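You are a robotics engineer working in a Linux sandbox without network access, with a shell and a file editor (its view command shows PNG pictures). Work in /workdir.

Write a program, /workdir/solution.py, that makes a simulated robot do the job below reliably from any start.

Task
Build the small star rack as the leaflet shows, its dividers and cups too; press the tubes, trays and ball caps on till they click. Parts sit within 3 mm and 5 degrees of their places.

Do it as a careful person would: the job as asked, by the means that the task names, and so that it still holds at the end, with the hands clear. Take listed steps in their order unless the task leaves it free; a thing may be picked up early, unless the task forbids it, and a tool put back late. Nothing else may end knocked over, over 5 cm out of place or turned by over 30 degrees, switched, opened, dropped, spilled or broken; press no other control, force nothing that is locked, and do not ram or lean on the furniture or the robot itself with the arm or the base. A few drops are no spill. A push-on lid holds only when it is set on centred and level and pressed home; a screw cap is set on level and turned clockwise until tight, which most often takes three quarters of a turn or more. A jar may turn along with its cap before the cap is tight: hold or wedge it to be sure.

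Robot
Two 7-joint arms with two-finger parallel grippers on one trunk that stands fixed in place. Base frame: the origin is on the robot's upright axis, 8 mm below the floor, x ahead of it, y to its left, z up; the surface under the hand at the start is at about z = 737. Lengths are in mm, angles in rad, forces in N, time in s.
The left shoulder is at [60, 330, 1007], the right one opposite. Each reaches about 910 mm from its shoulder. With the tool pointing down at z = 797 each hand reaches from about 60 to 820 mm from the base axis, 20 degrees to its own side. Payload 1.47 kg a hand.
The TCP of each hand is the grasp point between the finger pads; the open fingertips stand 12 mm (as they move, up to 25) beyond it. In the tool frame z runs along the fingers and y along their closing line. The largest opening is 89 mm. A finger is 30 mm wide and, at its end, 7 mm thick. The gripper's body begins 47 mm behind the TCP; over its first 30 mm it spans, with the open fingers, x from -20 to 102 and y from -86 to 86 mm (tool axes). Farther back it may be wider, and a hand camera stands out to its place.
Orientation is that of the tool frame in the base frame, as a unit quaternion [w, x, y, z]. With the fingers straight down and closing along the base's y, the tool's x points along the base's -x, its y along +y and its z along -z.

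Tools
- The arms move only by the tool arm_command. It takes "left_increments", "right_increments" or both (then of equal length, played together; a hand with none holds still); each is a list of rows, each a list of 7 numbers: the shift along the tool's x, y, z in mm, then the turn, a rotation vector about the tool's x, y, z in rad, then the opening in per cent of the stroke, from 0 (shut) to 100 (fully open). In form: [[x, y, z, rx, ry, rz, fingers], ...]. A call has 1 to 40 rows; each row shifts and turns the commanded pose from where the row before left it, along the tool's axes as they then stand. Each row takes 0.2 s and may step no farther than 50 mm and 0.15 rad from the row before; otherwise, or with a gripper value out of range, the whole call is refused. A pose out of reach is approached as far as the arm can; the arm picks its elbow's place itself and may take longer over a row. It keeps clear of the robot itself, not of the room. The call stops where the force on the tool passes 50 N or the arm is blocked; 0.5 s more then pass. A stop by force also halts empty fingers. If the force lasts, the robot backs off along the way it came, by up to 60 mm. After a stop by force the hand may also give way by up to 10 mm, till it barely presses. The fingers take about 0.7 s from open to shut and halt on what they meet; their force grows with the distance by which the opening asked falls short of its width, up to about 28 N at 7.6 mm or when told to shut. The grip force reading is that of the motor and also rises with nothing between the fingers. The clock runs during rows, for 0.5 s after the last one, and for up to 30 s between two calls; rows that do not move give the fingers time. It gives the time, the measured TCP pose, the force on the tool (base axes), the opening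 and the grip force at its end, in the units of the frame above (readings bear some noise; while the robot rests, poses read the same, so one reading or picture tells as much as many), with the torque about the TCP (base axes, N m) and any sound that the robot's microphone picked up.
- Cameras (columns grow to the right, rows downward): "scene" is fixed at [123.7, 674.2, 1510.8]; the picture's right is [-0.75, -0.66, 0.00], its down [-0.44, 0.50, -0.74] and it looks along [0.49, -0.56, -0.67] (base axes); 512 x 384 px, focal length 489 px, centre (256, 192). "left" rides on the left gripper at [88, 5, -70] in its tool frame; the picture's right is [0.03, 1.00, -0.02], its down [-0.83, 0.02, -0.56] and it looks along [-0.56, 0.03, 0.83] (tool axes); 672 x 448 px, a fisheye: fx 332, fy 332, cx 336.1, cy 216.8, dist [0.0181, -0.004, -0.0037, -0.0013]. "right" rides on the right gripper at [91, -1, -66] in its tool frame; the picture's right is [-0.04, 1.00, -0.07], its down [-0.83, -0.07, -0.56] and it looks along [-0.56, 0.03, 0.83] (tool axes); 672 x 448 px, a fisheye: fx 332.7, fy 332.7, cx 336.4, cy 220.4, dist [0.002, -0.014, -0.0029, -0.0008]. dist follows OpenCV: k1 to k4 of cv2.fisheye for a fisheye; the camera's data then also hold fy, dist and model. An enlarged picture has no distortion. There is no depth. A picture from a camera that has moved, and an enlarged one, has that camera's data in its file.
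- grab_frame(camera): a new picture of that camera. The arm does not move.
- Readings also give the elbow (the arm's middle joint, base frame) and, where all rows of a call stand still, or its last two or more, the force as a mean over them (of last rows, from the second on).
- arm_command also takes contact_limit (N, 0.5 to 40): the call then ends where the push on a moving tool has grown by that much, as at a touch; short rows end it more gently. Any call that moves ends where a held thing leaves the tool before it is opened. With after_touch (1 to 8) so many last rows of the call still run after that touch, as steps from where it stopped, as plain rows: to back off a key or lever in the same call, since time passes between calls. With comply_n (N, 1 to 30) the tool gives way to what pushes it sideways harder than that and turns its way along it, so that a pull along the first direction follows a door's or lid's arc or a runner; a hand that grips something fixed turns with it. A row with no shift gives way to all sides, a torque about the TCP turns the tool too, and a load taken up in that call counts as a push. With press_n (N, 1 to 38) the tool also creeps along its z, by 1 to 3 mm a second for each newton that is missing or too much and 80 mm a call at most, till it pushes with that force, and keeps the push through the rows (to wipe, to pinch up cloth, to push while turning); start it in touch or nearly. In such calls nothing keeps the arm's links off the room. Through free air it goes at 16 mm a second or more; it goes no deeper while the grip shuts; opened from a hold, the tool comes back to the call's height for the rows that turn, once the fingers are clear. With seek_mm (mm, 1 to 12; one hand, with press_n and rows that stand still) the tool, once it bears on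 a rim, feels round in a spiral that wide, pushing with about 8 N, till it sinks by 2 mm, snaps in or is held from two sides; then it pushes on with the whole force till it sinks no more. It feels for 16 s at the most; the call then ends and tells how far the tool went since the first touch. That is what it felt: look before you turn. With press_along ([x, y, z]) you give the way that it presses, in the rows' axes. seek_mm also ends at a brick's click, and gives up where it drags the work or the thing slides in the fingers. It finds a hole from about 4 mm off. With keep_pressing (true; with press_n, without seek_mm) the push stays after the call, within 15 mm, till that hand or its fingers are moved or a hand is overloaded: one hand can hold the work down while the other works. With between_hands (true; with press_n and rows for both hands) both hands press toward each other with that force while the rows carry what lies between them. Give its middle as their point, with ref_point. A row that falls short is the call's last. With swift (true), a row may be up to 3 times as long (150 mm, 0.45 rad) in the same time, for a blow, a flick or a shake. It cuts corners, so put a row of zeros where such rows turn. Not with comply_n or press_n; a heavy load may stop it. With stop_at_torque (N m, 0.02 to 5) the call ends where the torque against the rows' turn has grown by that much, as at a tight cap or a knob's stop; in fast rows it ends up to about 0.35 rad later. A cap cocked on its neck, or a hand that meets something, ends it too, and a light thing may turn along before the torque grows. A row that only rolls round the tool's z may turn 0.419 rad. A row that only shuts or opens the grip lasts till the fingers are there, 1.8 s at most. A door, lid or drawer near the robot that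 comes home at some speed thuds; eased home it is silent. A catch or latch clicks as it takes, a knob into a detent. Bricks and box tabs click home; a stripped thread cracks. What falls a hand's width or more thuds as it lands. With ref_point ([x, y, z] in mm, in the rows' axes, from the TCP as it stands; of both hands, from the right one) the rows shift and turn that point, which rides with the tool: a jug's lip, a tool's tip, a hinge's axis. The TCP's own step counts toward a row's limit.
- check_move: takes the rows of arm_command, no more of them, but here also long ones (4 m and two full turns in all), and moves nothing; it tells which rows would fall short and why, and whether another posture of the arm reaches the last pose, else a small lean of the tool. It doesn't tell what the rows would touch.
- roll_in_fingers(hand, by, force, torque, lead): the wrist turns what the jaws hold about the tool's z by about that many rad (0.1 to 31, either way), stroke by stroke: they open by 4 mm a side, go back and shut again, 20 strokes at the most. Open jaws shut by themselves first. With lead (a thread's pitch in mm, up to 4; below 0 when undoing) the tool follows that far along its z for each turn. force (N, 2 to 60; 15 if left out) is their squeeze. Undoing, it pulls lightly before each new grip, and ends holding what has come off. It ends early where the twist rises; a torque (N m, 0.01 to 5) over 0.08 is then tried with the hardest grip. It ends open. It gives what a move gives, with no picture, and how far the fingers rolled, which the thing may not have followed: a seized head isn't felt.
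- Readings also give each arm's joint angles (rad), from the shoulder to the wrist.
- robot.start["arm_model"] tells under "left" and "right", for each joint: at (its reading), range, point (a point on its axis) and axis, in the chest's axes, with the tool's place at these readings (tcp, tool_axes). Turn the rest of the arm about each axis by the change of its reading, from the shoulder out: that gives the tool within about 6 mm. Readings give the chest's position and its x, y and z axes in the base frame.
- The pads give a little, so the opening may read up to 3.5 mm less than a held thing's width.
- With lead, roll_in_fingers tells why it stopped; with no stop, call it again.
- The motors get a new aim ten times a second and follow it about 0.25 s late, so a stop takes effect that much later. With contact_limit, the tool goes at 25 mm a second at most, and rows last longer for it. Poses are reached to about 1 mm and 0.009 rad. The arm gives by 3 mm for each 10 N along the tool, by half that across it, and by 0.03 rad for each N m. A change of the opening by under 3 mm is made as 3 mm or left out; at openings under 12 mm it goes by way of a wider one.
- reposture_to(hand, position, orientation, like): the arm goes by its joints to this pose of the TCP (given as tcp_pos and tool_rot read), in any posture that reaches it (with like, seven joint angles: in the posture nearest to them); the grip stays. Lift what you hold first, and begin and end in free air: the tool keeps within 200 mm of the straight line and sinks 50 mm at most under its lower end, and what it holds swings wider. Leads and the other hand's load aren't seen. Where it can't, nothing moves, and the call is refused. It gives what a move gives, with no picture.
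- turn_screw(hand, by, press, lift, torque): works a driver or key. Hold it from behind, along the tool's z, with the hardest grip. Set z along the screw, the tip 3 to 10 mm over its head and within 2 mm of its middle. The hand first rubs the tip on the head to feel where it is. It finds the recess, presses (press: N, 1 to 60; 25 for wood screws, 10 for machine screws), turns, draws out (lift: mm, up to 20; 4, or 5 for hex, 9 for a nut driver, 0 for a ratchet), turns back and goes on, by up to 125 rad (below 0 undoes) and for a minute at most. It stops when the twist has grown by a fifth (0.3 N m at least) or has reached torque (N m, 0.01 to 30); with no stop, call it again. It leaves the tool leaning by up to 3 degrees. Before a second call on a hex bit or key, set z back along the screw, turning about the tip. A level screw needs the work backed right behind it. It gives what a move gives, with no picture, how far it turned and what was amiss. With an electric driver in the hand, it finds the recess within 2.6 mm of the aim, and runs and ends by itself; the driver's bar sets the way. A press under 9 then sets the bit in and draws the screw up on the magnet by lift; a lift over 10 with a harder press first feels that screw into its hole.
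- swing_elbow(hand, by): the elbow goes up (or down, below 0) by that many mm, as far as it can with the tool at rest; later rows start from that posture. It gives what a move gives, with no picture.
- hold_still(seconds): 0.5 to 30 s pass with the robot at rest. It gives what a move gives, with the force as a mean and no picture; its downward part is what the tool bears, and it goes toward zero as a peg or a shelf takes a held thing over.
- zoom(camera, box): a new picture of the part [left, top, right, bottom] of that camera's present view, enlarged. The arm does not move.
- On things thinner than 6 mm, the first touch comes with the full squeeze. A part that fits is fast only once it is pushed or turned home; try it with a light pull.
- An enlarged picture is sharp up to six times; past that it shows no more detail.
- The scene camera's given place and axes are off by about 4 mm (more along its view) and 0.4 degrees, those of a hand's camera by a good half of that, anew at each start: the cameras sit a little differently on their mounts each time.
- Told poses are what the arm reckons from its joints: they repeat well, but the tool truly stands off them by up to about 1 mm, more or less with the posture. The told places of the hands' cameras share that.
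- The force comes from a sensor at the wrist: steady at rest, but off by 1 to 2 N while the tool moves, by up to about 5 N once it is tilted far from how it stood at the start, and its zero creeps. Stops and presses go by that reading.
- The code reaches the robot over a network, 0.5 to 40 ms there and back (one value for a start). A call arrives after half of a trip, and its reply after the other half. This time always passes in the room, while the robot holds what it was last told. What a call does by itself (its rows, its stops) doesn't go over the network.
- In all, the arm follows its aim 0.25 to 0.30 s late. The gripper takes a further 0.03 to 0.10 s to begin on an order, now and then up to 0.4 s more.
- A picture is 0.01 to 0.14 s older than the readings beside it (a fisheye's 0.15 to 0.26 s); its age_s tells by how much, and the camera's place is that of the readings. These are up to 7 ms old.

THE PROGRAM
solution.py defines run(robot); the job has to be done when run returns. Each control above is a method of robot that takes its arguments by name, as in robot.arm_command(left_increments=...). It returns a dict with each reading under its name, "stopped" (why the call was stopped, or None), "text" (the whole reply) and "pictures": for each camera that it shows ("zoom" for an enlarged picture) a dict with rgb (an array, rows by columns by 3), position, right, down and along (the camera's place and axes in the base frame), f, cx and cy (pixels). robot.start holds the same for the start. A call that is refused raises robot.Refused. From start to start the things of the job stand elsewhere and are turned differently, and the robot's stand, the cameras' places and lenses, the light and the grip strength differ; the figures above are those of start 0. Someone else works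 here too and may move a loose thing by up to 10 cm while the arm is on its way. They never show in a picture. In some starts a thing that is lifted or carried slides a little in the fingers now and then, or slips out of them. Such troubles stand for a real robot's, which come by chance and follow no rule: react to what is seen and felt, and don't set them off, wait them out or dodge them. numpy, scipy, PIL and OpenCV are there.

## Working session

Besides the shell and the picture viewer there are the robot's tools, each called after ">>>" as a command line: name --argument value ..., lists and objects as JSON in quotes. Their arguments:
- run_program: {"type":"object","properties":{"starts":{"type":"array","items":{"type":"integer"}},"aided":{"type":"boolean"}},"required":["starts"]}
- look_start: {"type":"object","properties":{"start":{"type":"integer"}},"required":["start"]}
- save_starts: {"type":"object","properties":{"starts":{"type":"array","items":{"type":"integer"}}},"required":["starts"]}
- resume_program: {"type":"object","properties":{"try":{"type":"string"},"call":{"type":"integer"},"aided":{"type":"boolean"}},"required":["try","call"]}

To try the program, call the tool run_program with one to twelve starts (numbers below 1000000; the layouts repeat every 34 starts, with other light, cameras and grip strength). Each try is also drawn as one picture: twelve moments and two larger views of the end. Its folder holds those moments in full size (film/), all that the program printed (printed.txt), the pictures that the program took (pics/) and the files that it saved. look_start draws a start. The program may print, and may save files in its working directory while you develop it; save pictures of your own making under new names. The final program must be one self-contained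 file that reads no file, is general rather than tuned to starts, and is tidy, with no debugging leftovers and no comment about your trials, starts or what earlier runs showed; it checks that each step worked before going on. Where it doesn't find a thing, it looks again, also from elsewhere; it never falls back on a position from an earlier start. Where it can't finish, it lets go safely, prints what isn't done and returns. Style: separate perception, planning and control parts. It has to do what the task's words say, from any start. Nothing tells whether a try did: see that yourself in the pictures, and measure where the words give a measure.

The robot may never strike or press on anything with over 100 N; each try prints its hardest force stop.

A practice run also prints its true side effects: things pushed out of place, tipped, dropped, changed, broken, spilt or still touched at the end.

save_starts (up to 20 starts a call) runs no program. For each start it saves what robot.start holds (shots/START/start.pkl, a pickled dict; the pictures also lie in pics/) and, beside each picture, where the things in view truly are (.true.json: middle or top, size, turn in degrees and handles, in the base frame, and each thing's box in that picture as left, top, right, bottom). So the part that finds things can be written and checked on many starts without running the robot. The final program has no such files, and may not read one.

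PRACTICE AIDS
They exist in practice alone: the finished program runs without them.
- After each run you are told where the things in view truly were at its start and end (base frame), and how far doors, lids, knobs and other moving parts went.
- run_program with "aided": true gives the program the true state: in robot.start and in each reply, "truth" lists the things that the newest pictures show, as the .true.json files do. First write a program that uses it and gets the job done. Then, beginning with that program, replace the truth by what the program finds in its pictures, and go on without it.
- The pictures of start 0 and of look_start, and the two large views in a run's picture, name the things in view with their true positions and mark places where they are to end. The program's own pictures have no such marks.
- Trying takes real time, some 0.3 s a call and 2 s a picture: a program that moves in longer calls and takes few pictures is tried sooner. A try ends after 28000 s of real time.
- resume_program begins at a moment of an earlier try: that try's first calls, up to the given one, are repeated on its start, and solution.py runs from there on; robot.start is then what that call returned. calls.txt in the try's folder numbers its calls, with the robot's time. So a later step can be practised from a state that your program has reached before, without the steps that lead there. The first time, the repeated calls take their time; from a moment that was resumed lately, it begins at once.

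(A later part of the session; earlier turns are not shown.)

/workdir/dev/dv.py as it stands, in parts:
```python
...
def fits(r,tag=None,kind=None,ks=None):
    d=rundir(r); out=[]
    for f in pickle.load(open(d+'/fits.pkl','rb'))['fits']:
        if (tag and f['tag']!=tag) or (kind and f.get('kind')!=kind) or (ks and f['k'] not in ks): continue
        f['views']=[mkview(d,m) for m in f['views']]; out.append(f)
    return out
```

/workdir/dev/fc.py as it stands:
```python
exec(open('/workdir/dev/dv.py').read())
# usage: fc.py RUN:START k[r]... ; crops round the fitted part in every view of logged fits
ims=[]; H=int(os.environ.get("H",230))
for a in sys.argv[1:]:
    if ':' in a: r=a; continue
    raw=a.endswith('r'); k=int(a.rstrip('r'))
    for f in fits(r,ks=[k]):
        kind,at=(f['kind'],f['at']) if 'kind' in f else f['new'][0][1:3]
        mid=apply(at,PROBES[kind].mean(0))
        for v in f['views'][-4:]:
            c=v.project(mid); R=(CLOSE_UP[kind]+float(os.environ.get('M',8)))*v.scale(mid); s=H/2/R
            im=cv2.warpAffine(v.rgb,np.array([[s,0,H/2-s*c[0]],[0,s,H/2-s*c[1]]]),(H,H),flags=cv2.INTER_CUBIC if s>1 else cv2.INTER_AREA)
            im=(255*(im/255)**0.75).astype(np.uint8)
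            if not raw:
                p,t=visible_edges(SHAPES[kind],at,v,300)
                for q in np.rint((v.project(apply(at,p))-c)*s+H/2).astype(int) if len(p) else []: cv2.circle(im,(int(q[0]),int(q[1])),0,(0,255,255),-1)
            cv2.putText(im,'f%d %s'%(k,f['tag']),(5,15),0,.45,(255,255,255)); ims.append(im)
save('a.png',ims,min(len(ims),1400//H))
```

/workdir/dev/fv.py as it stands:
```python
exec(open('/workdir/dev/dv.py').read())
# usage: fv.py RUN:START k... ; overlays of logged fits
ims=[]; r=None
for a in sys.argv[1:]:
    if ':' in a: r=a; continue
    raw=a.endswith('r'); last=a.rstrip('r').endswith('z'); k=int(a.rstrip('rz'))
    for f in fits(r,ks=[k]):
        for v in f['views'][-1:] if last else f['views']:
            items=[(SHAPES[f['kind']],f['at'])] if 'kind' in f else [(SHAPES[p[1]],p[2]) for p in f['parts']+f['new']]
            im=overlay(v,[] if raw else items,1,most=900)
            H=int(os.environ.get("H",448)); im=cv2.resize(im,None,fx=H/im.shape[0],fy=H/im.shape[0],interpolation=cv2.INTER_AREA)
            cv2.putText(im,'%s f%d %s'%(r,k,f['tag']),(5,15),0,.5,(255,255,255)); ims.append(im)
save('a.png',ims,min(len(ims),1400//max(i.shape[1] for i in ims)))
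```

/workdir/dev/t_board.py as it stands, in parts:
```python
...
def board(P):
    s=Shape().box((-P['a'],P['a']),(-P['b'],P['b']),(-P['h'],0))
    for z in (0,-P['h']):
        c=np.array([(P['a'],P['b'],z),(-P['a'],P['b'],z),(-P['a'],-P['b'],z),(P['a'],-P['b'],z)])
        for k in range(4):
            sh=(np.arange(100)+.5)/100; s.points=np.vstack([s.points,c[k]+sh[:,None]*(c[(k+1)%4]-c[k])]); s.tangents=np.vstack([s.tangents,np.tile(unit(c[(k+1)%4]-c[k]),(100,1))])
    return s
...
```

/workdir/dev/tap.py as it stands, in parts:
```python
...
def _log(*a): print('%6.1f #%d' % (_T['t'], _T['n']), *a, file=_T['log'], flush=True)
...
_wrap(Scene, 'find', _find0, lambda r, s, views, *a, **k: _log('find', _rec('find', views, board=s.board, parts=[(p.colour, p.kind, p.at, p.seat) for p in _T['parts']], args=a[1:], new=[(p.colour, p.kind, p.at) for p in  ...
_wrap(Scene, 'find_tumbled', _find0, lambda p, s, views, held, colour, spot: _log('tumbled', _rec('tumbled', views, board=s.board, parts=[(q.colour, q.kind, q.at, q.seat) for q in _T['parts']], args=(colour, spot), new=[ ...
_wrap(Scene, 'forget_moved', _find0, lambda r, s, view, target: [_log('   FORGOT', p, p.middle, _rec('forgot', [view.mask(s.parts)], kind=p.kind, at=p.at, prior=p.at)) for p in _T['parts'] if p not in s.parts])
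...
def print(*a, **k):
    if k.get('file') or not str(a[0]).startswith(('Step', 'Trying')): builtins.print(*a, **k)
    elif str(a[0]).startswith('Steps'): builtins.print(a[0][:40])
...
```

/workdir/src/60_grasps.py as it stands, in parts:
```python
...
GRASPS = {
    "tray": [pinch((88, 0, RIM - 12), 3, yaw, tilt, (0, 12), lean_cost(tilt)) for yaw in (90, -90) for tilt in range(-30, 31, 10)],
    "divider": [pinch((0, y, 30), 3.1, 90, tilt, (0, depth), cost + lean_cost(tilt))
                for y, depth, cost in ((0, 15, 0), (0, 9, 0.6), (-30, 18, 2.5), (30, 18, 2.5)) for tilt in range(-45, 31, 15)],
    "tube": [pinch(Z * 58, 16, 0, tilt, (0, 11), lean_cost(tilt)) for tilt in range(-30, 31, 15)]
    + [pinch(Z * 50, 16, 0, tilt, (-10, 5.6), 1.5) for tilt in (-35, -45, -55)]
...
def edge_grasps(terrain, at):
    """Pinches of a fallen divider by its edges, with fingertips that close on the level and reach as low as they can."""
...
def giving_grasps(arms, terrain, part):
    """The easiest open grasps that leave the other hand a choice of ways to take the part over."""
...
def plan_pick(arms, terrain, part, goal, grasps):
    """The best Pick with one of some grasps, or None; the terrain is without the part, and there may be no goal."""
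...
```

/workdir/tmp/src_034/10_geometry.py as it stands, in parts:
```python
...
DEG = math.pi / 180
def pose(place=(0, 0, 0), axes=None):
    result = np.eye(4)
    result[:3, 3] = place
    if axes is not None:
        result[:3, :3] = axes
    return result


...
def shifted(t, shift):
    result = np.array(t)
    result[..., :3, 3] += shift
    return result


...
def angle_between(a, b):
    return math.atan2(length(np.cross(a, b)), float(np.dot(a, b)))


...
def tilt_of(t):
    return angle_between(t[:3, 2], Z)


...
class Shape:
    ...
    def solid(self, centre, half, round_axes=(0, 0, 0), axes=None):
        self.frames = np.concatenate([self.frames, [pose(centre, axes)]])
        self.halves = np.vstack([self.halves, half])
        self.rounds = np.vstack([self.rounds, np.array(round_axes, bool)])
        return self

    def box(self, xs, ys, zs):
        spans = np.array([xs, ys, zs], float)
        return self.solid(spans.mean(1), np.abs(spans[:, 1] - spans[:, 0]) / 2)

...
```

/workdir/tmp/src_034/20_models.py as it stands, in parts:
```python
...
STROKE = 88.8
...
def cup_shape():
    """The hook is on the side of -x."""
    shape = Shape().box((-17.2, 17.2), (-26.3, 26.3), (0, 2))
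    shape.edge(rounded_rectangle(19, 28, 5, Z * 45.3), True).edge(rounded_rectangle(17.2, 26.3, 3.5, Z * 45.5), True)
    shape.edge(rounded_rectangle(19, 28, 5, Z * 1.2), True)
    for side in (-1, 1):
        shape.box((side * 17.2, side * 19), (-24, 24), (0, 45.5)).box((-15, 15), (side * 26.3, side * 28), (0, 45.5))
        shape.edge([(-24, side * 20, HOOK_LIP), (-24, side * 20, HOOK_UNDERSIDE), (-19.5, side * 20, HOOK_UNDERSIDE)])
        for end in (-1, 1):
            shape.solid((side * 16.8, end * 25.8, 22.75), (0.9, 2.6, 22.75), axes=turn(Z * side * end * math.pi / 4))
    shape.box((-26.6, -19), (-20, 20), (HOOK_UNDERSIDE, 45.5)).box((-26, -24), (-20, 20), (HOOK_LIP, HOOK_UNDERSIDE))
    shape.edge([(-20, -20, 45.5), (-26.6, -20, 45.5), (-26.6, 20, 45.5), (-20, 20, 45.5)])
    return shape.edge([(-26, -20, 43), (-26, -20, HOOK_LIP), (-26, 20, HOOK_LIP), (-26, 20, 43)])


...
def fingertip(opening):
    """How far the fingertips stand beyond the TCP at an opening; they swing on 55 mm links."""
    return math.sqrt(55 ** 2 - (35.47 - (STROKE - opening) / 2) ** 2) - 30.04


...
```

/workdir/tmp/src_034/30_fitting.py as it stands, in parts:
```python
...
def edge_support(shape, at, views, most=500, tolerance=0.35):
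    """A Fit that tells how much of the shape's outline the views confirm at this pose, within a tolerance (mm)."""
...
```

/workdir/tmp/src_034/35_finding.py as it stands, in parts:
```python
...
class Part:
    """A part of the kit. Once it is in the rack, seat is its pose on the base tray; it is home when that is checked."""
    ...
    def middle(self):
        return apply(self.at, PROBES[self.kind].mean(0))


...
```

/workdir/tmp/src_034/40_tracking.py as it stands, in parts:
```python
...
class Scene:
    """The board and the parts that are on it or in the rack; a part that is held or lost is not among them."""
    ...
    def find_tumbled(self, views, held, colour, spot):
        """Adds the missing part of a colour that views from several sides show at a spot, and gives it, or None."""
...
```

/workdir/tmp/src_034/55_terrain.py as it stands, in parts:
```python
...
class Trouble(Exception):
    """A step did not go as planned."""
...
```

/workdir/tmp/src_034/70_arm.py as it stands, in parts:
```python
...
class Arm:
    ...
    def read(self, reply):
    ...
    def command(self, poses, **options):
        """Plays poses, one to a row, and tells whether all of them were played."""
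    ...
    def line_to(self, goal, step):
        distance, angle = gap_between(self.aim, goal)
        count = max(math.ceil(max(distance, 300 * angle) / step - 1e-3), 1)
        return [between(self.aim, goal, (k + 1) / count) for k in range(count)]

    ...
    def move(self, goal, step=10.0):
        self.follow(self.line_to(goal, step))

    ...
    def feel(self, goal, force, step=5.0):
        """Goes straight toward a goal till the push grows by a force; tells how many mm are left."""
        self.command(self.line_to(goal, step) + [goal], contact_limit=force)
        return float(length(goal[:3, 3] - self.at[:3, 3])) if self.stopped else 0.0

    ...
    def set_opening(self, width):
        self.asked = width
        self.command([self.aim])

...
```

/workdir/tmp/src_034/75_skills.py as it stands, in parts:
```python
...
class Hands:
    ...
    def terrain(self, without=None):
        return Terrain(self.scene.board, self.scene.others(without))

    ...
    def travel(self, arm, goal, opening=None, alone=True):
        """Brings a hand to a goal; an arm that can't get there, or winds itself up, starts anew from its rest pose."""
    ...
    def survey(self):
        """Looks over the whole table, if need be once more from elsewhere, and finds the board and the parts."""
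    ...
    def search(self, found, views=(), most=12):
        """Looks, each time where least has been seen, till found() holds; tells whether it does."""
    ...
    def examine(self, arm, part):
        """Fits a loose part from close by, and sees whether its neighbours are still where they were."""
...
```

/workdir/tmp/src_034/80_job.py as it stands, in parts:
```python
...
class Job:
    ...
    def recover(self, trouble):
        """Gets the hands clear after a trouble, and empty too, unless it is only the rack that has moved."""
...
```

```bash
cd /workdir && python - <<'E'
import sys; sys.path.insert(0,'dev'); from ed import *
sub(20,"shape.box((side * 17.2, side * 19), (-24, 24), (0, 45.5)).box((-15, 15), (side * 26.3, side * 28), (0, 45.5))","shape.box((side * 17.2, side * 19), (-24, 24), (1.2, 45.5)).box((-15, 15), (side * 26.3, side * 28), (1.2, 45.5))")
sub(20,"shape.solid((side * 16.8, end * 25.8, 22.75), (0.9, 2.6, 22.75),","shape.solid((side * 16.8, end * 25.8, 23.35), (0.9, 2.6, 22.15),")
E
cat > dev/t_tum.py <<'E'
exec(open('/workdir/dev/dv.py').read())
for r in sys.argv[1:]:
    for f in fits(r,tag='tumbled'):
        sc=Scene(); sc.board=f['board']
        for c,k,at,seat in f['parts']: p=Part(c,k,at); p.seat=seat; sc.parts.append(p)
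        p=sc.find_tumbled(f['views'],(),*f['args'])
        say=lambda p:'%s %s t%d s%.2f'%(p.kind,p.middle.round().astype(int),tilt_of(p.at)/DEG,edge_support(p.shape,p.at,f['views']).support) if p else None
        print(r,f['k'],'was',say(f['new'] and Part(*f['new'][0])),'now',say(p))
E
OMP_NUM_THREADS=1 python dev/t_tum.py 34:70; W=125 ./lg 34 79 815 900 | grep -v " F \[[^]]*\] \[\|settle\|register\|STEP\|rack f" | head -24; python dev/fc.py 34:79 118 119r 120r 120 121 123
```

```text
34:70 143 was cup [458 325 763] t178 s0.47 now cup [459 324 765] t0 s0.56
34:70 146 was cup [458 325 761] t177 s0.56 now cup [459 325 760] t176 s0.51
34:70 149 was cup [458 325 761] t177 s0.48 now cup [459 324 760] t175 s0.49
34:70 152 was cup [458 325 761] t177 s0.48 now cup [460 323 760] t172 s0.47
34:70 155 was cup [458 324 761] t175 s0.44 now cup [459 324 760] t175 s0.49
34:70 157 was cup [459 324 765] t0 s0.64 now cup [459 324 765] t0 s0.63
 819.1 #590 feel r 3.0 left 6.1 off [0.3 0.4 6.1] r[-0.3 0 0.1] F [-0.7 -0.5 1.3]
 823.8 #593 HEARD snap
 831.6 #599 refit purple divider f116 True s0.87 [373 -15 733.7] tilt 104 moved [0.3 -1.1 -0.6] r[-0.1 0 0.2]
 831.6 #599 pick? purple divider [355 -17 729.] None
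 831.6 #599 pick? purple divider [355 -17 729.] right grasp 0 w29 lean 0 slant -0.00 cost 3.1
 833.9 #603 refit purple divider f117 True s0.76 [372.2 -14.1 732.8] tilt 104 moved [-0.7 0.8 -0.8] r[-0.1 0 -0.2]
 833.9 #603 pick? purple divider [354 -16 728.] right grasp 0 w29 lean 45 slant -0.00 cost 6.0
 837.7 #607 refit purple divider f118 True s0.90 [372.3 -14.1 732.9] tilt 104 moved [0.1 0.1 0.1] r[0 0.1 0.1]
 837.7 #607 pick? purple divider [354 -16 728.] right grasp 0 w29 lean 45 slant -0.00 cost 5.8
 843.3 #609 feel r 5.0 left 2.1 off [0.1 0.5 2.1] r[0 0 -0.2] F [-0.1 -0.3 1.7]
 846.8 #611 RECOVER the purple divider is not in the right hand
 856.0 #615 find f119 purple divider [350 -5 739.] t0 missing {}
 856.0 #615 pick? purple divider [350 -5 739.] right grasp 3 w3 lean 0 slant -0.01 cost 0.6
 861.4 #619 refit purple divider f120 True s0.78 [352.1 -4.5 720.8] tilt 0 moved [1.9 0.7 0.5] r[0.1 -0.4 -0.1]
 861.4 #619 pick? purple divider [352 -4 740.] right grasp 3 w3 lean 0 slant 0.00 cost 0.4
 866.6 #621 feel r 5.0 left 0.0 off [0.8 0.2 -0.2] r[-0.2 -0.2 -0.1] F [-0.3 -0.3 0.5]
 869.0 #623 feel r 5 left 0.0 off [0.7 -0.1 -0.5] r[-0.2 -0.2 -0.1] F [-0.2 -0.5 0.5]
 871.5 #625 held divider f121 s0.90 n191 moved [-3.2 0.1 -12.4] r[0.1 4.6 0.1]
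 871.5 #625 SEAT
 876.4 #629 held divider f123 s0.72 n517 moved [-3.4 -0.1 -12.8] r[0.3 0.1 0.2]
 878.0 #632 held divider f125 s0.69 n521 moved [0.3 0 -0.8] r[-0.1 0.1 0.1]
 885.7 #637 feel r 4.0 left 14.3 off [0.1 0.2 14.3] r[0 0 -0.2] F [-0.1 0 1.3]
 887.6 #640 held divider f127 s0.70 n521 moved [-0.2 0 0.5] r[-0.1 0 -0.1]
 895.4 #648 feel r 4.0 left 32.4 off [0 -0.2 32.4] r[0 -0.3 0.1] F [-0.5 -0.1 1.6]
```

View /workdir/tmp/a.png

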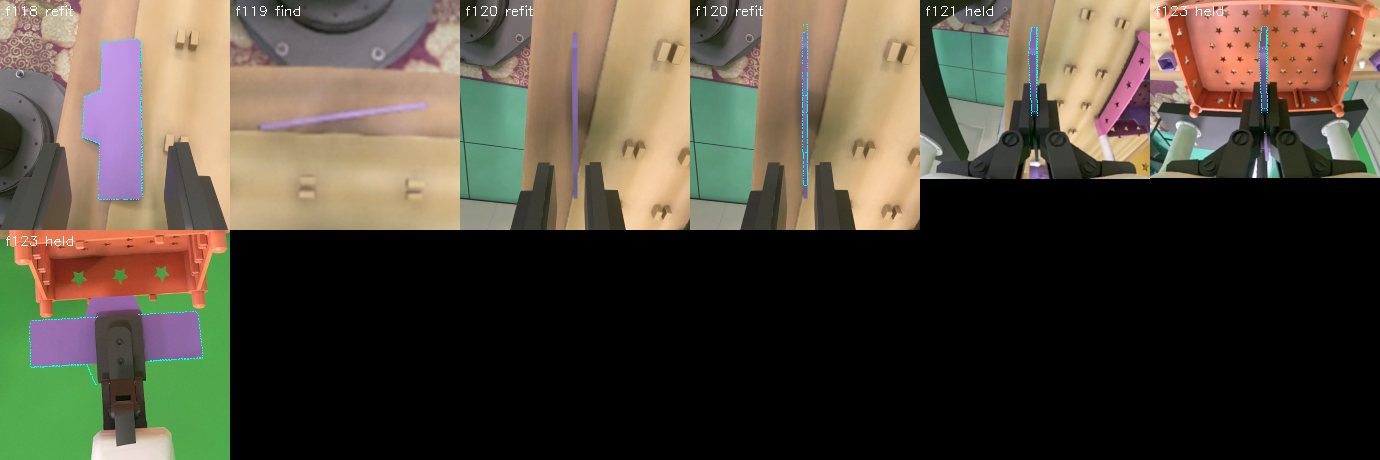

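```bash
cd /workdir && F=" F \[[^]]*\] \[\|settle\|register\|STEP"; echo 77; W=125 ./lg 34 77 935 1045 | grep -v "$F" | head -24; echo 78; W=125 ./lg 34 78 1125 1175 all| grep -v "$F\| go " | head -20; echo 87;  W=125 ./lg 34 87 720 850 | grep -v "$F" | head -36
```

```text
77
 942.0 #701 refit purple cup f124 True s0.79 [376.1 -377 740.9] tilt 0 moved [0.5 -0.4 -0.1] r[0 -0.1 1.3]
 942.0 #701 pick? purple cup [376 -377 767.] right grasp 8 w2 lean 10 slant 0.00 cost 1.3
 946.7 #703 feel r 5.0 left 0.0 off [0.5 1.2 -0.3] r[-0.1 0.2 0.1] F [0 0.3 0.]
 949.0 #705 feel r 5 left 0.0 off [0.6 0.6 -0.5] r[-0.1 0.2 0.1] F [0.3 0.6 0.5]
 951.4 #707 held cup f125 s0.72 n260 moved [-1.1 0.3 0.1] r[-0.2 0.3 -0.2]
 951.4 #707 SEAT
 961.1 #715 rack f126 True s0.72 moved [1.3 4.2 0.9] r[-0.2 -0.2 0.1] tilt 0.21
 961.1 #715 held cup f127 s0.34 n349 moved [-3.9 -0.1 1.2] r[-0.3 -0.8 0.1]
 961.1 #715 RECOVER the purple cup is askew in the hand
 966.8 #720 SET_DOWN
 970.7 #723 held cup f128 s0.72 n254 moved [0 0.2 -2.3] r[-0.3 -0.1 -0.1]
 975.5 #725 feel r 4.0 left 0.0 off [0.5 -0.2 -0.9] r[0.2 0.1 -0.1] F [-0.3 0.2 0.4]
 977.2 #726 feel r 2.5 left 4.4 off [0.9 0 4.4] r[0.1 0 -0.2] F [0.2 0 1.1]
 980.6 #728 pick? purple cup [559 -247 767.] right grasp 7 w2 lean 0 slant 0.00 cost 1.0
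 982.5 #732 refit purple cup f129 True s0.80 [558.3 -246.1 740.6] tilt 0 moved [-0.4 0.5 -0.5] r[0 0 -0.]
 982.5 #732 pick? purple cup [558 -246 766.] right grasp 7 w2 lean 0 slant 0.00 cost 1.0
 987.2 #734 feel r 5.0 left 0.0 off [0.7 0 -0.5] r[-0.2 -0.1 -0.] F [0.2 0 0.4]
 989.5 #736 feel r 5 left 0.0 off [0 0 -0.] r[-0.2 -0.1 -0.] F [0.2 0.2 -0.1]
 991.9 #738 held cup f130 s0.70 n285 moved [0 0.5 -0.3] r[0.3 -0.1 0.1]
 991.9 #738 SEAT
1001.3 #745 RECOVER the right arm fell short
1005.0 #748 SET_DOWN
1011.7 #751 held cup f131 s0.65 n264 moved [0.4 0 -1.5] r[-0.1 2.7 -0.2]
1016.7 #753 feel r 4.0 left 0.0 off [-0.1 -0.6 -0.7] r[-0.1 0.1 -0.1] F [-0.1 0.2 -0.1]
78
1127.4 #805 opening 88.8 -> 88.7 F [1.2 -0.6 -0.7]
1131.5 #809 refit purple cup f141 True s0.93 [305.6 -278.3 742.9] tilt 0 moved [-0.5 -0.1 -0.1] r[0 0 0.2]
1131.5 #809 pick? purple cup [306 -278 769.] right grasp 5 w2 lean 20 slant 0.00 cost 2.1
1136.1 #811 feel r 5.0 left 0.0 off [-0.8 -0.2 -0.4] r[0.2 0.2 0.3] F [-0.1 -0.3 -0.5]
1137.1 #812 opening 0 -> 2.9 F [-0.3 -0.6 -0.5]
1138.5 #813 feel r 5 left 0.0 off [-0.4 -0.3 0.5] r[0.1 0 0.2] F [-0.2 -0.3 -0.9]
1140.9 #815 held cup f142 s0.82 n257 moved [0.7 0.1 -0.4] r[-0.1 0.3 0.1]
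1140.9 #815 SEAT
1142.5 #817 HEARD thud
1142.5 #817 STOP stopped in row 5 (right hand): the held thing left the tool; the commanded pose is now the measured one
1142.5 #817 RECOVER the purple cup is not in the right hand
1142.5 #817 SEARCH
1146.3 #820 find f143 purple cup [323 -270 768.] t0 missing {}
1146.3 #820 SEARCH
1146.3 #820 pick? purple cup [323 -270 768.] right grasp 5 w2 lean 20 slant 0.00 cost 2.3
1151.6 #824 refit purple cup f144 True s0.93 [323.1 -270 743.] tilt 0 moved [0 -0.3 0.9] r[-0.1 -0.1 -0.1]
1151.6 #824 pick? purple cup [323 -270 769.] right grasp 5 w2 lean 20 slant 0.00 cost 2.0
1156.3 #826 feel r 5.0 left 0.0 off [0.4 -0.3 -0.3] r[0.1 0.2 -0.2] F [0.1 0.2 -0.3]
1157.3 #827 opening 0 -> 2.9 F [0 0 -0.5]
1158.7 #828 feel r 5 left 0.0 off [0.2 -0.7 -0.7] r[0.1 0 -0.2] F [0 -0.4 -0.9]
87
 739.6 #539 tumbled f93 orange [676.1 -159 747.] orange tray [737 -242 773.] t4 s0.57
 739.6 #539 RECOVER the orange tray does not lie as it seemed to
 739.6 #539 pick? orange tray [737 -242 773.] right grasp 12 w3 lean 15 slant 0.02 cost 0.3
 748.3 #542 refit orange tray f94 True s0.66 [734.7 -243.2 736.3] tilt 4 moved [0.1 0.1 -0.8] r[1 -0.5 -0.1]
 748.3 #542 pick? orange tray [737 -242 773.] right grasp 12 w3 lean 16 slant 0.00 cost 0.3
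 753.0 #544 feel r 5.0 left 0.0 off [-0.9 -0.6 -0.4] r[0.2 -0.1 0.1] F [0.4 0.1 -0.4]
 755.3 #546 feel r 5 left 0.0 off [-0.5 -0.5 -0.1] r[-0.1 -0.1 0.] F [0.2 0 -1.5]
 757.9 #548 held tray f95 s0.54 n471 moved [1 0 0.2] r[-0.2 -0.2 -0.2]
 757.9 #548 SEAT
 762.4 #551 rack f96 False s0.24 moved [0 0 0.] r[0 0 0.] tilt 0.15
 770.9 #555 RECOVER the rack is not where it was
 770.9 #555 SEAT
 779.5 #559 rack f97 False s0.00 moved [0 0 0.] r[0 0 0.] tilt 0.20
 787.9 #563 RECOVER the rack is not where it was
 787.9 #563 SEAT
 796.4 #567 rack f98 False s0.00 moved [0 0 0.] r[0 0 0.] tilt 0.11
 804.7 #571 RECOVER the rack is not where it was
 804.7 #571 SEAT
 813.3 #575 rack f99 False s0.00 moved [0 0 0.] r[0 0 0.] tilt 0.22
 821.7 #579 RECOVER the rack is not where it was
 821.7 #579 SEAT
 830.2 #583 rack f100 False s0.00 moved [0 0 0.] r[0 0 0.] tilt 0.11
 833.7 #584 HEARD thud, thud
 833.7 #584 STOP stopped in row 14 (right hand): the held thing left the tool; the commanded pose is now the measured one
 833.7 #584 RECOVER the orange tray is not in the right hand
 837.5 #587 find f101 orange tray [678 -238 775.] t0 missing {}
 837.5 #587 pick? orange tray [678 -238 775.] right grasp 11 w3 lean 10 slant 0.00 cost 0.2
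 840.4 #590 refit orange tray f102 True s0.91 [678 -237.4 740.] tilt 0 moved [0.3 0.2 0.9] r[0 -0.3 0.]
 840.4 #590 pick? orange tray [678 -237 776.] right grasp 11 w3 lean 10 slant -0.00 cost 0.1
 845.2 #592 feel r 5.0 left 0.0 off [0 0.3 -0.3] r[0.1 0.2 -0.2] F [0.3 0 -0.4]
 847.6 #594 feel r 5 left 0.0 off [-0.1 -0.5 -0.] r[0 0 -0.3] F [0.2 0 -1.8]
```

```bash
cd /workdir && W=125 ./lg 34 87 700 739 | tail -4;  W=125 ./lg 34 87 848 865 | head -5; H=290 python dev/fv.py 34:87 94 95 96 97 34:77 125 127
```

```text
 707.5 #521 == STEP 7 orange tray cpu 64
 707.5 #521 pick? orange tray [736 -243 773.] right grasp 12 w3 lean 16 slant 0.00 cost 0.7
 719.0 #527 refit orange tray f92 False s0.67 [733.7 -243.6 736.6] tilt 4 moved [0 0 0.] r[0 0 0.]
 719.0 #527 STUDY
 850.4 #596 held tray f103 s0.92 n461 moved [0.6 -0.1 -0.4] r[-0.3 0.1 -0.1]
 850.4 #596 SEAT
 857.0 #599 rack f104 True s0.84 moved [-1.3 -0.2 -0.2] r[0 0 0.2] tilt 0.12
 857.0 #599 held tray f105 s0.93 n461 moved [0.1 0 -0.1] r[0 0.1 -0.]
 863.6 #606 settle 7 [-0.2 0.8 -0.1] r[-0.2 -0.1 -0.1]
```

View /workdir/tmp/a.png

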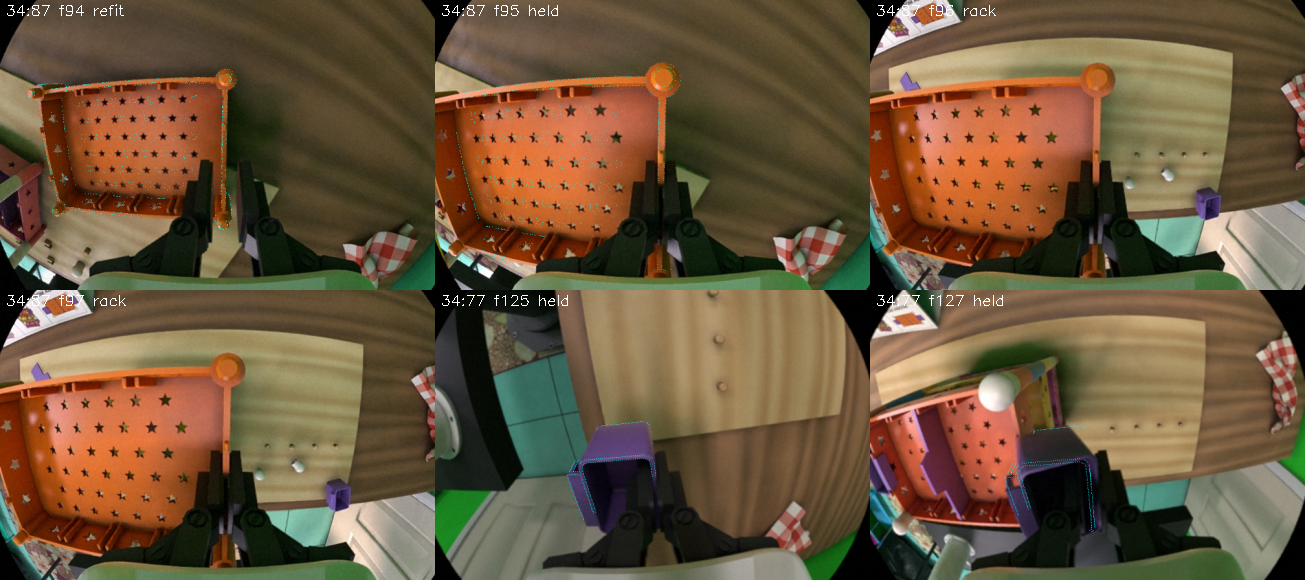

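```bash
cd /workdir && F=" F \[[^]]*\] \[\|settle\|register\|STEP\|SEARCH"; W=125 ./lg 34 79 1026 1125 all | grep -v "$F\| go " | head -44; sed -n '/^def register/,$p' src/30_fitting.py | head -12
```

```text
1026.8 #759 STOP stopped in row 7 (right hand): the held thing left the tool; the commanded pose is now the measured one
1026.8 #759 RECOVER the purple divider is not in the right hand
1029.4 #762 find f149 purple divider [595 -286 730.] t90 missing {}
1034.3 #766 refit purple divider f150 True s0.93 [604.4 -270 730.2] tilt 90 moved [0 -0.4 -0.1] r[0 0 -0.]
1034.3 #766 pick? purple divider [595 -286 730.] None
1034.3 #766 pick? purple divider [595 -286 730.] right grasp 0 w30 lean 0 slant -0.00 cost 2.1
1038.3 #770 refit purple divider f151 True s0.90 [604.7 -270.3 730.2] tilt 90 moved [0.3 -0.3 0.] r[0.2 0.3 0.]
1038.3 #770 pick? purple divider [595 -287 730.] right grasp 0 w30 lean 0 slant -0.00 cost 2.0
1043.9 #772 feel r 5.0 left 0.0 off [-0.6 0 -0.1] r[0 -0.1 0.3] F [-0.5 -0.3 1.1]
1045.1 #773 feel r 3.0 left 5.0 off [-0.6 0 4.9] r[0 -0.1 0.3] F [-0.4 -0.1 1.]
1046.1 #774 STOP stopped in row 1 (right hand): the force on the tool passed its limit at 50 N (the readings are from after t
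1046.1 #774 opening 0 -> 0.0 F [-1.2 -0.1 3.5]
1047.3 #775 opening 38.99999710128883 -> 38.8 F [-0.4 -0.3 1.1]
1047.3 #775 RECOVER the purple divider is not in the right hand
1053.2 #779 find f152 purple divider [604 -270 730.] t90 missing {}
1056.4 #783 refit purple divider f153 True s0.92 [616 -255.8 730.6] tilt 90 moved [0.6 -0.8 0.2] r[0 0.1 -0.1]
1056.4 #783 pick? purple divider [605 -271 731.] None
1056.4 #783 pick? purple divider [605 -271 731.] right grasp 0 w30 lean 0 slant 0.00 cost 2.1
1060.2 #787 refit purple divider f154 True s0.89 [616.3 -256.2 730.6] tilt 90 moved [0.3 -0.4 0.] r[0.1 0.2 -0.]
1060.2 #787 pick? purple divider [605 -272 731.] right grasp 0 w30 lean 0 slant 0.00 cost 2.1
1065.8 #789 feel r 5.0 left 0.0 off [0.5 -0.5 -0.1] r[0 0 -0.1] F [-0.5 0.1 1.8]
1066.9 #790 feel r 3.0 left 5.0 off [0.4 -0.5 4.9] r[-0.1 0 -0.1] F [-0.3 -0.2 1.2]
1068.3 #791 opening 0 -> 0.0 F [0.2 -0.8 5.9]
1069.9 #792 opening 38.999984956584484 -> 38.8 F [-0.3 -0.5 1.3]
1069.9 #792 RECOVER the purple divider is not in the right hand
1075.6 #796 find f155 purple divider [617 -258 730.] t90 missing {}
1078.7 #800 refit purple divider f156 True s0.92 [625.8 -241.6 730.5] tilt 90 moved [0.2 -0.8 0.2] r[0 0 -0.]
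1078.7 #800 pick? purple divider [617 -258 731.] None
1078.7 #800 pick? purple divider [617 -258 731.] right grasp 0 w30 lean 0 slant 0.00 cost 2.2
1084.1 #804 refit purple divider f157 True s0.94 [625.7 -241.3 730.7] tilt 90 moved [0 0.3 0.2] r[0 -0.2 0.1]
1084.1 #804 pick? purple divider [617 -258 731.] right grasp 0 w30 lean 0 slant 0.00 cost 2.1
1089.8 #806 feel r 5.0 left 0.0 off [0.3 0.2 0.1] r[-0.1 -0.2 -0.] F [-0.3 0 1.5]
1090.9 #807 feel r 3.0 left 5.0 off [0.1 0.1 5.] r[-0.1 -0.2 -0.] F [-0.6 -0.3 1.4]
1091.8 #808 opening 0 -> 29.9 F [-0.4 -0.8 2.8]
1093.2 #809 feel r 5 left 0.0 off [0.2 -0.1 -0.4] r[-0.1 -0.2 -0.] F [-0.6 -0.1 0.2]
1095.4 #810 STOP stopped in row 9 (right hand): the held thing left the tool; the commanded pose is now the measured one
1095.4 #810 RECOVER the purple divider is not in the right hand
1098.6 #813 find f158 purple divider [620 -221 730.] t89 missing {}
1104.0 #817 refit purple divider f159 True s0.88 [613.2 -239.3 730.] tilt 90 moved [0.1 -0.2 -0.1] r[0.1 0 -0.]
1104.0 #817 pick? purple divider [620 -222 730.] None
1104.0 #817 pick? purple divider [620 -222 730.] right grasp 0 w30 lean 15 slant -0.00 cost 2.9
1109.4 #821 refit purple divider f160 True s0.94 [613.3 -238.7 730.8] tilt 90 moved [0.2 0.6 0.8] r[0 -0.2 -0.]
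1109.4 #821 pick? purple divider [620 -221 731.] right grasp 0 w30 lean 15 slant -0.00 cost 2.7
1115.0 #823 feel r 5.0 left 0.0 off [0.4 -0.4 0.9] r[-0.2 -0.1 -0.1] F [-0.4 -0.4 1.4]
def register(view, shape, at):
    """Shifts a view's camera so that its picture agrees with a shape at a known pose, and tells whether it does."""
    frame = pose(at[:3, 3], view.camera[:3, :3])
    guess = search_pose(shape, at, [view], frame, (8, 8, 0), (0, 0, 0), 0.7)
    fit = refine_pose(shape, guess, [view], Freedom(frame, (4, 4, 0.5), (0, 0, 0)), at, (1.0, 0.6))
    view.camera = shifted(view.camera, at[:3, 3] - fit.at[:3, 3])
    return fit.support > 0.42 and fit.count > 50


def calibrate_mount(view, mount, opening):
    """The true pose of a hand's camera in the tool frame, from where its picture shows the fingers."""
    view.camera, fingers = mount, finger_shape(opening)
```

```bash
cd /workdir && cat > dev/t_edge.py <<'E'
import glob,re
for f in sorted(glob.glob('/workdir/runs/0[23]*/log.txt')):
    L=open(f).read().split('\n'); pick=None
    for i,l in enumerate(L):
        if 'pick?' in l: pick=l if re.search(r'divider.* w[2-4]\d ',l) else None
        if pick and 'opening 0 ->' in l:
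            feels=[re.sub(' +',' ',re.search(r'left.*?\]',x).group(0)) for x in L[i-3:i] if 'feel' in x]
            print(f.split('/')[3],l.split()[0],re.search(r'\[.*cost',pick).group(0)[:-4].replace('grasp ','g'),feels[-1],'|',re.sub(' +',' ',l[l.index('->'):])); pick=None
E
python dev/t_edge.py; cat mkres; cat tmp/x.py; grep "== STEP" runs/034_start79/log.txt | awk '$1>1020 && $1<1050'
```

```text
025_start15 479.1 [588. 324. 754.] left g24 w30 lean 8 slant 0.05  left 0.0 off [-0.6 -0.6 -0.7] | -> 29.9 F [ 1. -2.1 0.9]
030_start15 182.2 [434.  38. 746.] right g0 w30 lean 15 slant 0.00  left 5.6 off [-0.3 -1. 5.5] | -> 29.9 F [-1. 0.6 2.6]
032_start19 281.0 [527. -69. 742.] right g0 w30 lean 0 slant 0.00  left 4.2 off [0.3 0.2 4.2] | -> 0.0 F [ 1.7 -1.5 4.9]
032_start19 312.5 [529. -69. 742.] right g0 w30 lean 0 slant 0.00  left 4.3 off [0.2 0.3 4.3] | -> 30.0 F [0.4 0.5 2.2]
032_start19 335.7 [472. -44. 742.] right g0 w30 lean 0 slant 0.00  left 4.0 off [0.5 0.4 4. ] | -> 30.0 F [-0.4 0.7 1.9]
034_start79 844.5 [354. -16. 728.] right g0 w29 lean 45 slant -0.00  left 2.1 off [0.1 0.5 2.1] | -> 12.2 F [-2.8 -4.8 17.2]
034_start79 1046.1 [ 595. -287.  730.] right g0 w30 lean 0 slant -0.00  left 5.0 off [-0.6 0. 4.9] | -> 0.0 F [-1.2 -0.1 3.5]
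034_start79 1068.3 [ 605. -272.  731.] right g0 w30 lean 0 slant 0.00  left 5.0 off [ 0.4 -0.5 4.9] | -> 0.0 F [ 0.2 -0.8 5.9]
034_start79 1091.8 [ 617. -258.  731.] right g0 w30 lean 0 slant 0.00  left 5.0 off [0.1 0.1 5. ] | -> 29.9 F [-0.4 -0.8 2.8]
034_start79 1117.1 [ 620. -221.  731.] right g0 w30 lean 15 slant -0.00  left 5.9 off [ 0.3 -0.4 5.9] | -> 29.9 F [-0.1 0.4 2.4]
034_start87 496.1 [499.  73. 749.] left g0 w43 lean 45 slant 0.00  left 0.0 off [-0.1 -0.6 -0.3] | -> 42.9 F [-0.5 0.3 0. ]
034_start87 914.5 [717. 298. 742.] left g0 w30 lean 0 slant 0.00  left 4.3 off [ 0. -0.3 4.3] | -> 30.1 F [-0.1 0.4 1.2]
#!/bin/bash
# mkres RUN START CALL : build a program that resumes from the job state saved at that call
cd /workdir
python - $1 $2 $3 <<'PY'
import sys,pickle,base64
r=pickle.load(open('/workdir/runs/%03d_start%s/fits.pkl'%(int(sys.argv[1]),sys.argv[2]),'rb'))['states']
if int(sys.argv[3]) not in r: print('states at',list(r)); sys.exit(1)
open('tmp/res.py','w').write('''
import base64
_S = pickle.loads(base64.b64decode(%r))
def _arm_init(s, robot, side):
    mount, told, aim, asked, busy, lens = _S['arms'][side == 'right']
    s.robot, s.side, s.chain, s.load, s.busy, s.clicks = robot, side, Chain(_S['model'], side), None, busy, 0; s.failures = []
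    s.read(robot.hold_still(seconds=0.5)); s.aim, s.asked, s.mount, s.told_mount = aim, asked, mount, told
    s.lens = View.__new__(View); s.lens.__dict__.update(lens)
Arm.__init__ = _arm_init
def _survey(s):
    s.scene.board = _S['board']
    for c, k, at, seat, home in _S['parts']:
        p = Part(c, k, at); p.seat, p.home = seat, home; s.scene.parts.append(p)
Hands.survey = _survey
''' % base64.b64encode(pickle.dumps(r[int(sys.argv[3])])))
PY
[ $? = 0 ] && cat $4 </dev/null >> tmp/res.py && ./mk tmp/res.py
def _build(s):
    s.hands.survey(); sc=s.scene
    for p in sc.loose:
        if p.kind=='divider' and tilt_of(p.at)<.1: p.waits=True
    step=LEAFLET[1]
    s.persist(functools.partial(s.add_part, step), functools.partial(s.done, step))
Job.build=_build; SPARE_TRIES=5
1026.8 #759 == STEP 8 purple divider cpu 113
1049.9 #776 == STEP 8 purple divider cpu 115
```

```bash
cd /workdir && cat > tmp/x.py <<'E'
def _build(s):
    h=s.hands; h.survey(); sc=s.scene; h.hint=np.array((595,-286,730.))
    for n in range(24):
        mode='ABCD'[n%4]
        try:
            h.search(lambda:any(p.kind=='divider' for p in sc.loose))
            part=next(p for p in sc.loose if p.kind=='divider')
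            for k in range(2):
                t=h.terrain(part); pick=plan_pick(h.arms,t,part,None,giving_grasps(h.arms,t,part)); arm=pick.arm
                h.travel(arm,shifted(pick.tool,Z*80),pick.grasp.opening)
                if not k: h.examine(arm,part)
            h.hint=part.middle; w=pick.grasp.width
            arm.feel(pick.tool,5)
            if not arm.stopped: arm.feel(shifted(pick.tool,-Z*5),3,1.5)
            if mode in 'CD': arm.command([shifted(arm.aim,-Z*1.3)]*2)
            f0=arm.force[2]; z0=arm.at[2,3]-fingertip(arm.opening)-sc.board[2,3]
            if mode in 'BD':
                rows=[[0.]*6+[100*float(x)/STROKE] for x in (w+5.9,w+2.8,w-0.4,w-3.6)]
                arm.read(arm.robot.arm_command(**{arm.side+'_increments':rows})); arm.asked=w-3.6
            else: arm.set_opening(w-8)
            o1,f1=arm.opening,arm.force[2]
            if o1>w-2: arm.set_opening(w-8)
            o2=arm.opening
            arm.command(arm.line_to(shifted(arm.aim,Z*4),2)); o3=arm.opening
            _log('EXP',mode,'lean %d slant %.3f z0 %.1f f0 %.1f f1 %.1f'%(angle_between(arm.at[:3,2],-Z)/DEG,arm.at[2,1],z0,f0,f1),o1,o2,o3)
            arm.command(arm.line_to(shifted(arm.aim,-Z*3),2)); arm.set_opening(pick.grasp.opening); arm.move(shifted(arm.aim,Z*70))
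        except Trouble as e:
            _log('EXP trouble',e); s.recover(e)
Job.build=_build
E
./mkres 34 79 759 tmp/x.py
```

```text
(no output)
```

>>> resume_program --try "034_start79" --call 759

```text
start 79: the program ran to its end; ended at 1449 s after 308 calls; force stops 0; side effects: none; picture: runs/035_start79/film.png
truly, at the start (base frame, mm): pink star tray middle [593.0, -36.0, 759.0], turned 70.0 degrees; purple divider middle [439.0, -18.0, 750.0], turned 169.0 degrees; purple divider middle [381.0, -15.0, 750.0], turned -175.0 degrees; purple divider middle [446.0, -145.0, 750.0], turned 178.0 degrees; purple divider middle [381.0, -160.0, 750.0], turned -179.0 degrees; purple hanging cup middle [420.0, 251.0, 752.0], turned 5.0 degrees; purple hanging cup middle [406.0, -399.0, 752.0], turned -135.0 degrees; yellow star tray middle [611.0, 202.0, 759.0], turned 87.0 degrees; orange star tray middle [661.0, -347.0, 759.0], turned 37.0 degrees; white tube middle [497.0, -401.0, 764.0], turned 95.0 degrees; white tube middle [511.0, 168.0, 764.0], turned 74.0 degrees; white tube middle [516.0, 214.0, 764.0], turned 166.0 degrees; white tube middle [474.0, 265.0, 764.0], turned -131.0 degrees; blue tube middle [478.0, -241.0, 764.0], turned -49.0 degrees; blue tube middle [465.0, -300.0, 764.0], turned -148.0 degrees; blue tube middle [466.0, -350.0, 764.0], turned -148.0 degrees
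truly, at the end (base frame, mm): pink star tray middle [549.0, -52.0, 759.0], turned 89.0 degrees; purple divider middle [550.0, -12.0, 766.0], turned 89.0 degrees; purple divider middle [622.0, -221.0, 730.0], turned 92.0 degrees; purple divider middle [548.0, -92.0, 766.0], turned -91.0 degrees; purple divider middle [548.0, -52.0, 873.0], turned -91.0 degrees; purple hanging cup middle [424.0, 251.0, 752.0], turned 5.0 degrees; purple hanging cup middle [411.0, -399.0, 752.0], turned -135.0 degrees; yellow star tray middle [549.0, -52.0, 865.0], turned 89.0 degrees; orange star tray middle [549.0, -52.0, 971.0], turned 89.0 degrees; white tube middle [607.0, -141.0, 812.0], turned 124.0 degrees; white tube middle [487.0, -139.0, 812.0], turned 45.0 degrees; white tube middle [610.0, 35.0, 812.0], turned 151.0 degrees; white tube middle [490.0, 37.0, 812.0], turned -161.0 degrees; blue tube middle [490.0, 37.0, 918.0], turned -18.0 degrees; blue tube middle [487.0, -139.0, 918.0], turned -133.0 degrees; blue tube middle [607.0, -141.0, 918.0], turned -132.0 degrees
Steps not done: 8 (purple divider), 9 (w
wall 612 sim 1449 cpu 30 calls 308
```

```bash
cd /workdir && grep "EXP\|STOP" runs/035_start79/log.txt | cut -c1-110 | sort -k4,4 -s
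```

```text
1044.4 #14 EXP A lean 0 slant -0.001 z0 0.9 f0 1.4 f1 6.1 22.4 22.4 22.4
1122.4 #66 EXP A lean 0 slant 0.004 z0 0.9 f0 1.2 f1 6.3 22.1 22.1 22.1
1187.8 #115 EXP A lean 0 slant -0.004 z0 0.6 f0 1.3 f1 3.3 29.9 29.9 22.4
1253.0 #165 EXP A lean 14 slant 0.000 z0 3.7 f0 1.7 f1 3.5 29.9 29.9 29.9
1318.2 #215 EXP A lean 0 slant -0.002 z0 0.9 f0 1.3 f1 3.0 21.8 21.8 22.1
1383.3 #264 EXP A lean 0 slant 0.000 z0 0.6 f0 1.0 f1 6.0 21.8 21.8 21.8
1059.8 #25 EXP B lean 0 slant 0.000 z0 0.9 f0 1.3 f1 3.0 29.9 29.9 29.9
1138.6 #78 EXP B lean 0 slant 0.000 z0 0.7 f0 1.2 f1 3.7 29.9 29.9 29.9
1202.7 #125 EXP B lean 0 slant -0.002 z0 0.8 f0 1.5 f1 3.0 25.8 25.8 25.8
1267.6 #176 EXP B lean 15 slant 0.002 z0 3.7 f0 1.3 f1 3.7 29.9 29.9 29.9
1333.5 #226 EXP B lean 0 slant 0.002 z0 0.7 f0 1.4 f1 2.9 25.8 25.8 25.8
1405.8 #277 EXP B lean 0 slant 0.000 z0 0.7 f0 1.2 f1 3.1 29.9 29.9 29.9
1154.9 #90 EXP C lean 0 slant -0.007 z0 0.7 f0 3.3 f1 3.4 22.4 22.4 22.4
1220.7 #140 EXP C lean 14 slant 0.001 z0 3.8 f0 3.6 f1 4.0 29.9 29.9 29.9
1284.9 #190 EXP C lean 15 slant 0.003 z0 3.8 f0 3.2 f1 5.0 29.9 29.9 29.9
1351.8 #240 EXP C lean 0 slant -0.004 z0 0.8 f0 2.9 f1 3.1 22.4 22.4 22.4
1421.8 #290 EXP C lean 0 slant 0.000 z0 0.7 f0 3.7 f1 5.5 29.9 29.9 29.9
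1106.2 #53 EXP D lean 0 slant -0.009 z0 0.5 f0 3.1 f1 3.1 25.8 25.8 25.8
1172.3 #103 EXP D lean 0 slant 0.000 z0 0.5 f0 3.4 f1 4.5 29.9 29.9 29.9
1237.4 #153 EXP D lean 15 slant 0.004 z0 3.9 f0 3.6 f1 4.8 29.9 29.9 29.9
1302.3 #203 EXP D lean 14 slant -0.000 z0 3.7 f0 3.2 f1 4.6 29.9 29.9 29.9
1368.7 #253 EXP D lean 0 slant 0.000 z0 0.7 f0 3.2 f1 4.2 29.9 29.9 29.9
1439.2 #303 EXP D lean 0 slant -0.004 z0 0.5 f0 3.2 f1 4.7 29.9 22.1 22.1
1061.1 #26    STOP stopped in row 2 (right hand): the held thing left the tool; the commanded pose is now the 
1105.2 #52    STOP stopped in row 4 (right hand): the held thing left the tool; the commanded pose is now the 
1154.0 #89    STOP stopped in row 1 (right hand): the held thing left the tool; the commanded pose is now the 
1187.8 #115    STOP stopped in row 1 (right hand): the held thing left the tool; the commanded pose is now the
1201.7 #124    STOP stopped in row 4 (right hand): the held thing left the tool; the commanded pose is now the
1317.2 #214    STOP stopped in row 1 (right hand): the held thing left the tool; the commanded pose is now the
1332.5 #225    STOP stopped in row 4 (right hand): the held thing left the tool; the commanded pose is now the
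1350.9 #239    STOP stopped in row 1 (right hand): the held thing left the tool; the commanded pose is now the
1438.2 #302    STOP stopped in row 1 (right hand): the held thing left the tool; the commanded pose is now the
1085.3 #43 EXP trouble the purple divider does not lie as it seemed to
```

```bash
cd /workdir; python - <<'E'
s=open('tmp/x.py').read()
s=s.replace("mode='ABCD'[n%4]","mode='A'; lean=(-45,30,-15,45,-30,15,60,-60)[n%8]")
s=s.replace("giving_grasps(h.arms,t,part)); arm=pick.arm","[g for g in edge_grasps(t,part.at) if abs((part.at@g.tool)[2,0]-math.sin(lean*DEG))<.05 and (g.width>36)==(n//8==2)])\n                if pick is None: raise Trouble('none %d'%lean)\n                arm=pick.arm")
s=s.replace("_log('EXP',mode,","_log('EXP',lean,")
open('tmp/x.py','w').write(s)
E
./mkres 34 79 759 tmp/x.py
```

```text
(no output)
```

>>> resume_program --try "034_start79" --call 759

```text
start 79: the program ran to its end; ended at 1038 s after 6 calls; force stops 0; side effects: none; picture: runs/036_start79/film.png
truly, at the start (base frame, mm): pink star tray middle [593.0, -36.0, 759.0], turned 70.0 degrees; purple divider middle [439.0, -18.0, 750.0], turned 169.0 degrees; purple divider middle [381.0, -15.0, 750.0], turned -175.0 degrees; purple divider middle [446.0, -145.0, 750.0], turned 178.0 degrees; purple divider middle [381.0, -160.0, 750.0], turned -179.0 degrees; purple hanging cup middle [420.0, 251.0, 752.0], turned 5.0 degrees; purple hanging cup middle [406.0, -399.0, 752.0], turned -135.0 degrees; yellow star tray middle [611.0, 202.0, 759.0], turned 87.0 degrees; orange star tray middle [661.0, -347.0, 759.0], turned 37.0 degrees; white tube middle [497.0, -401.0, 764.0], turned 95.0 degrees; white tube middle [511.0, 168.0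, 764.0], turned 74.0 degrees; white tube middle [516.0, 214.0, 764.0], turned 166.0 degrees; white tube middle [474.0, 265.0, 764.0], turned -131.0 degrees; blue tube middle [478.0, -241.0, 764.0], turned -49.0 degrees; blue tube middle [465.0, -300.0, 764.0], turned -148.0 degrees; blue tube middle [466.0, -350.0, 764.0], turned -148.0 degrees
truly, at the end (base frame, mm): pink star tray middle [549.0, -52.0, 759.0], turned 89.0 degrees; purple divider middle [550.0, -12.0, 766.0], turned 89.0 degrees; purple divider middle [583.0, -308.0, 750.0], turned -120.0 degrees; purple divider middle [548.0, -92.0, 766.0], turned -91.0 degrees; purple divider middle [548.0, -52.0, 873.0], turned -91.0 degrees; purple hanging cup middle [424.0, 251.0, 752.0], turned 5.0 degrees; purple hanging cup middle [410.0, -399.0, 752.0], turned -135.0 degrees; yellow star tray middle [549.0, -52.0, 865.0], turned 89.0 degrees; orange star tray middle [549.0, -52.0, 971.0], turned 89.0 degrees; white tube middle [607.0, -141.0, 812.0], turned 124.0 degrees; white tube middle [487.0, -139.0, 812.0], turned 45.0 degrees; white tube middle [610.0, 35.0, 812.0], turned 151.0 degrees; white tube middle [490.0, 37.0, 812.0], turned -161.0 degrees; blue tube middle [490.0, 37.0, 918.0], turned -18.0 degrees; blue tube middle [487.0, -139.0, 918.0], turned -133.0 degrees; blue tube middle [607.0, -141.0, 918.0], turned -132.0 degrees
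Steps not done: 8 (purple divider), 9 (w
wall 14 sim 1038 cpu 3 calls 6
```

```bash
cd /workdir && grep "EXP" runs/036_start79/log.txt | cut -c13-110 | sort -k2,2n -s
```

```text
P trouble none -45
P trouble none 30
P trouble none -15
P trouble none 45
P trouble none -30
P trouble none 15
P trouble none 60
P trouble none -60
P trouble none -45
P trouble none 30
P trouble none -15
P trouble none 45
P trouble none -30
P trouble none 15
P trouble none 60
P trouble none -60
P trouble none -45
P trouble none 30
P trouble none -15
P trouble none 45
P trouble none -30
P trouble none 15
P trouble none 60
P trouble none -60
```

```bash
cd /workdir && python - <<'E'
s=open('tmp/x.py').read()
s=s.replace("            for k in range(2):\n","""            if tilt_of(part.at)<.3:
                t=h.terrain(part); pick=plan_pick(h.arms,t,part,None,GRASPS['divider']); arm=pick.arm
                h.travel(arm,shifted(pick.tool,Z*80),60); arm.feel(shifted(pick.tool,Z*22),5); arm.command(arm.line_to(arm.aim@pose(Y*45),25)); arm.move(shifted(arm.aim,Z*70))
                sc.parts.remove(part); continue
            for k in range(2):
""")
open('tmp/x.py','w').write(s)
E
./mkres 34 79 759 tmp/x.py
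```

```text
(no output)
```

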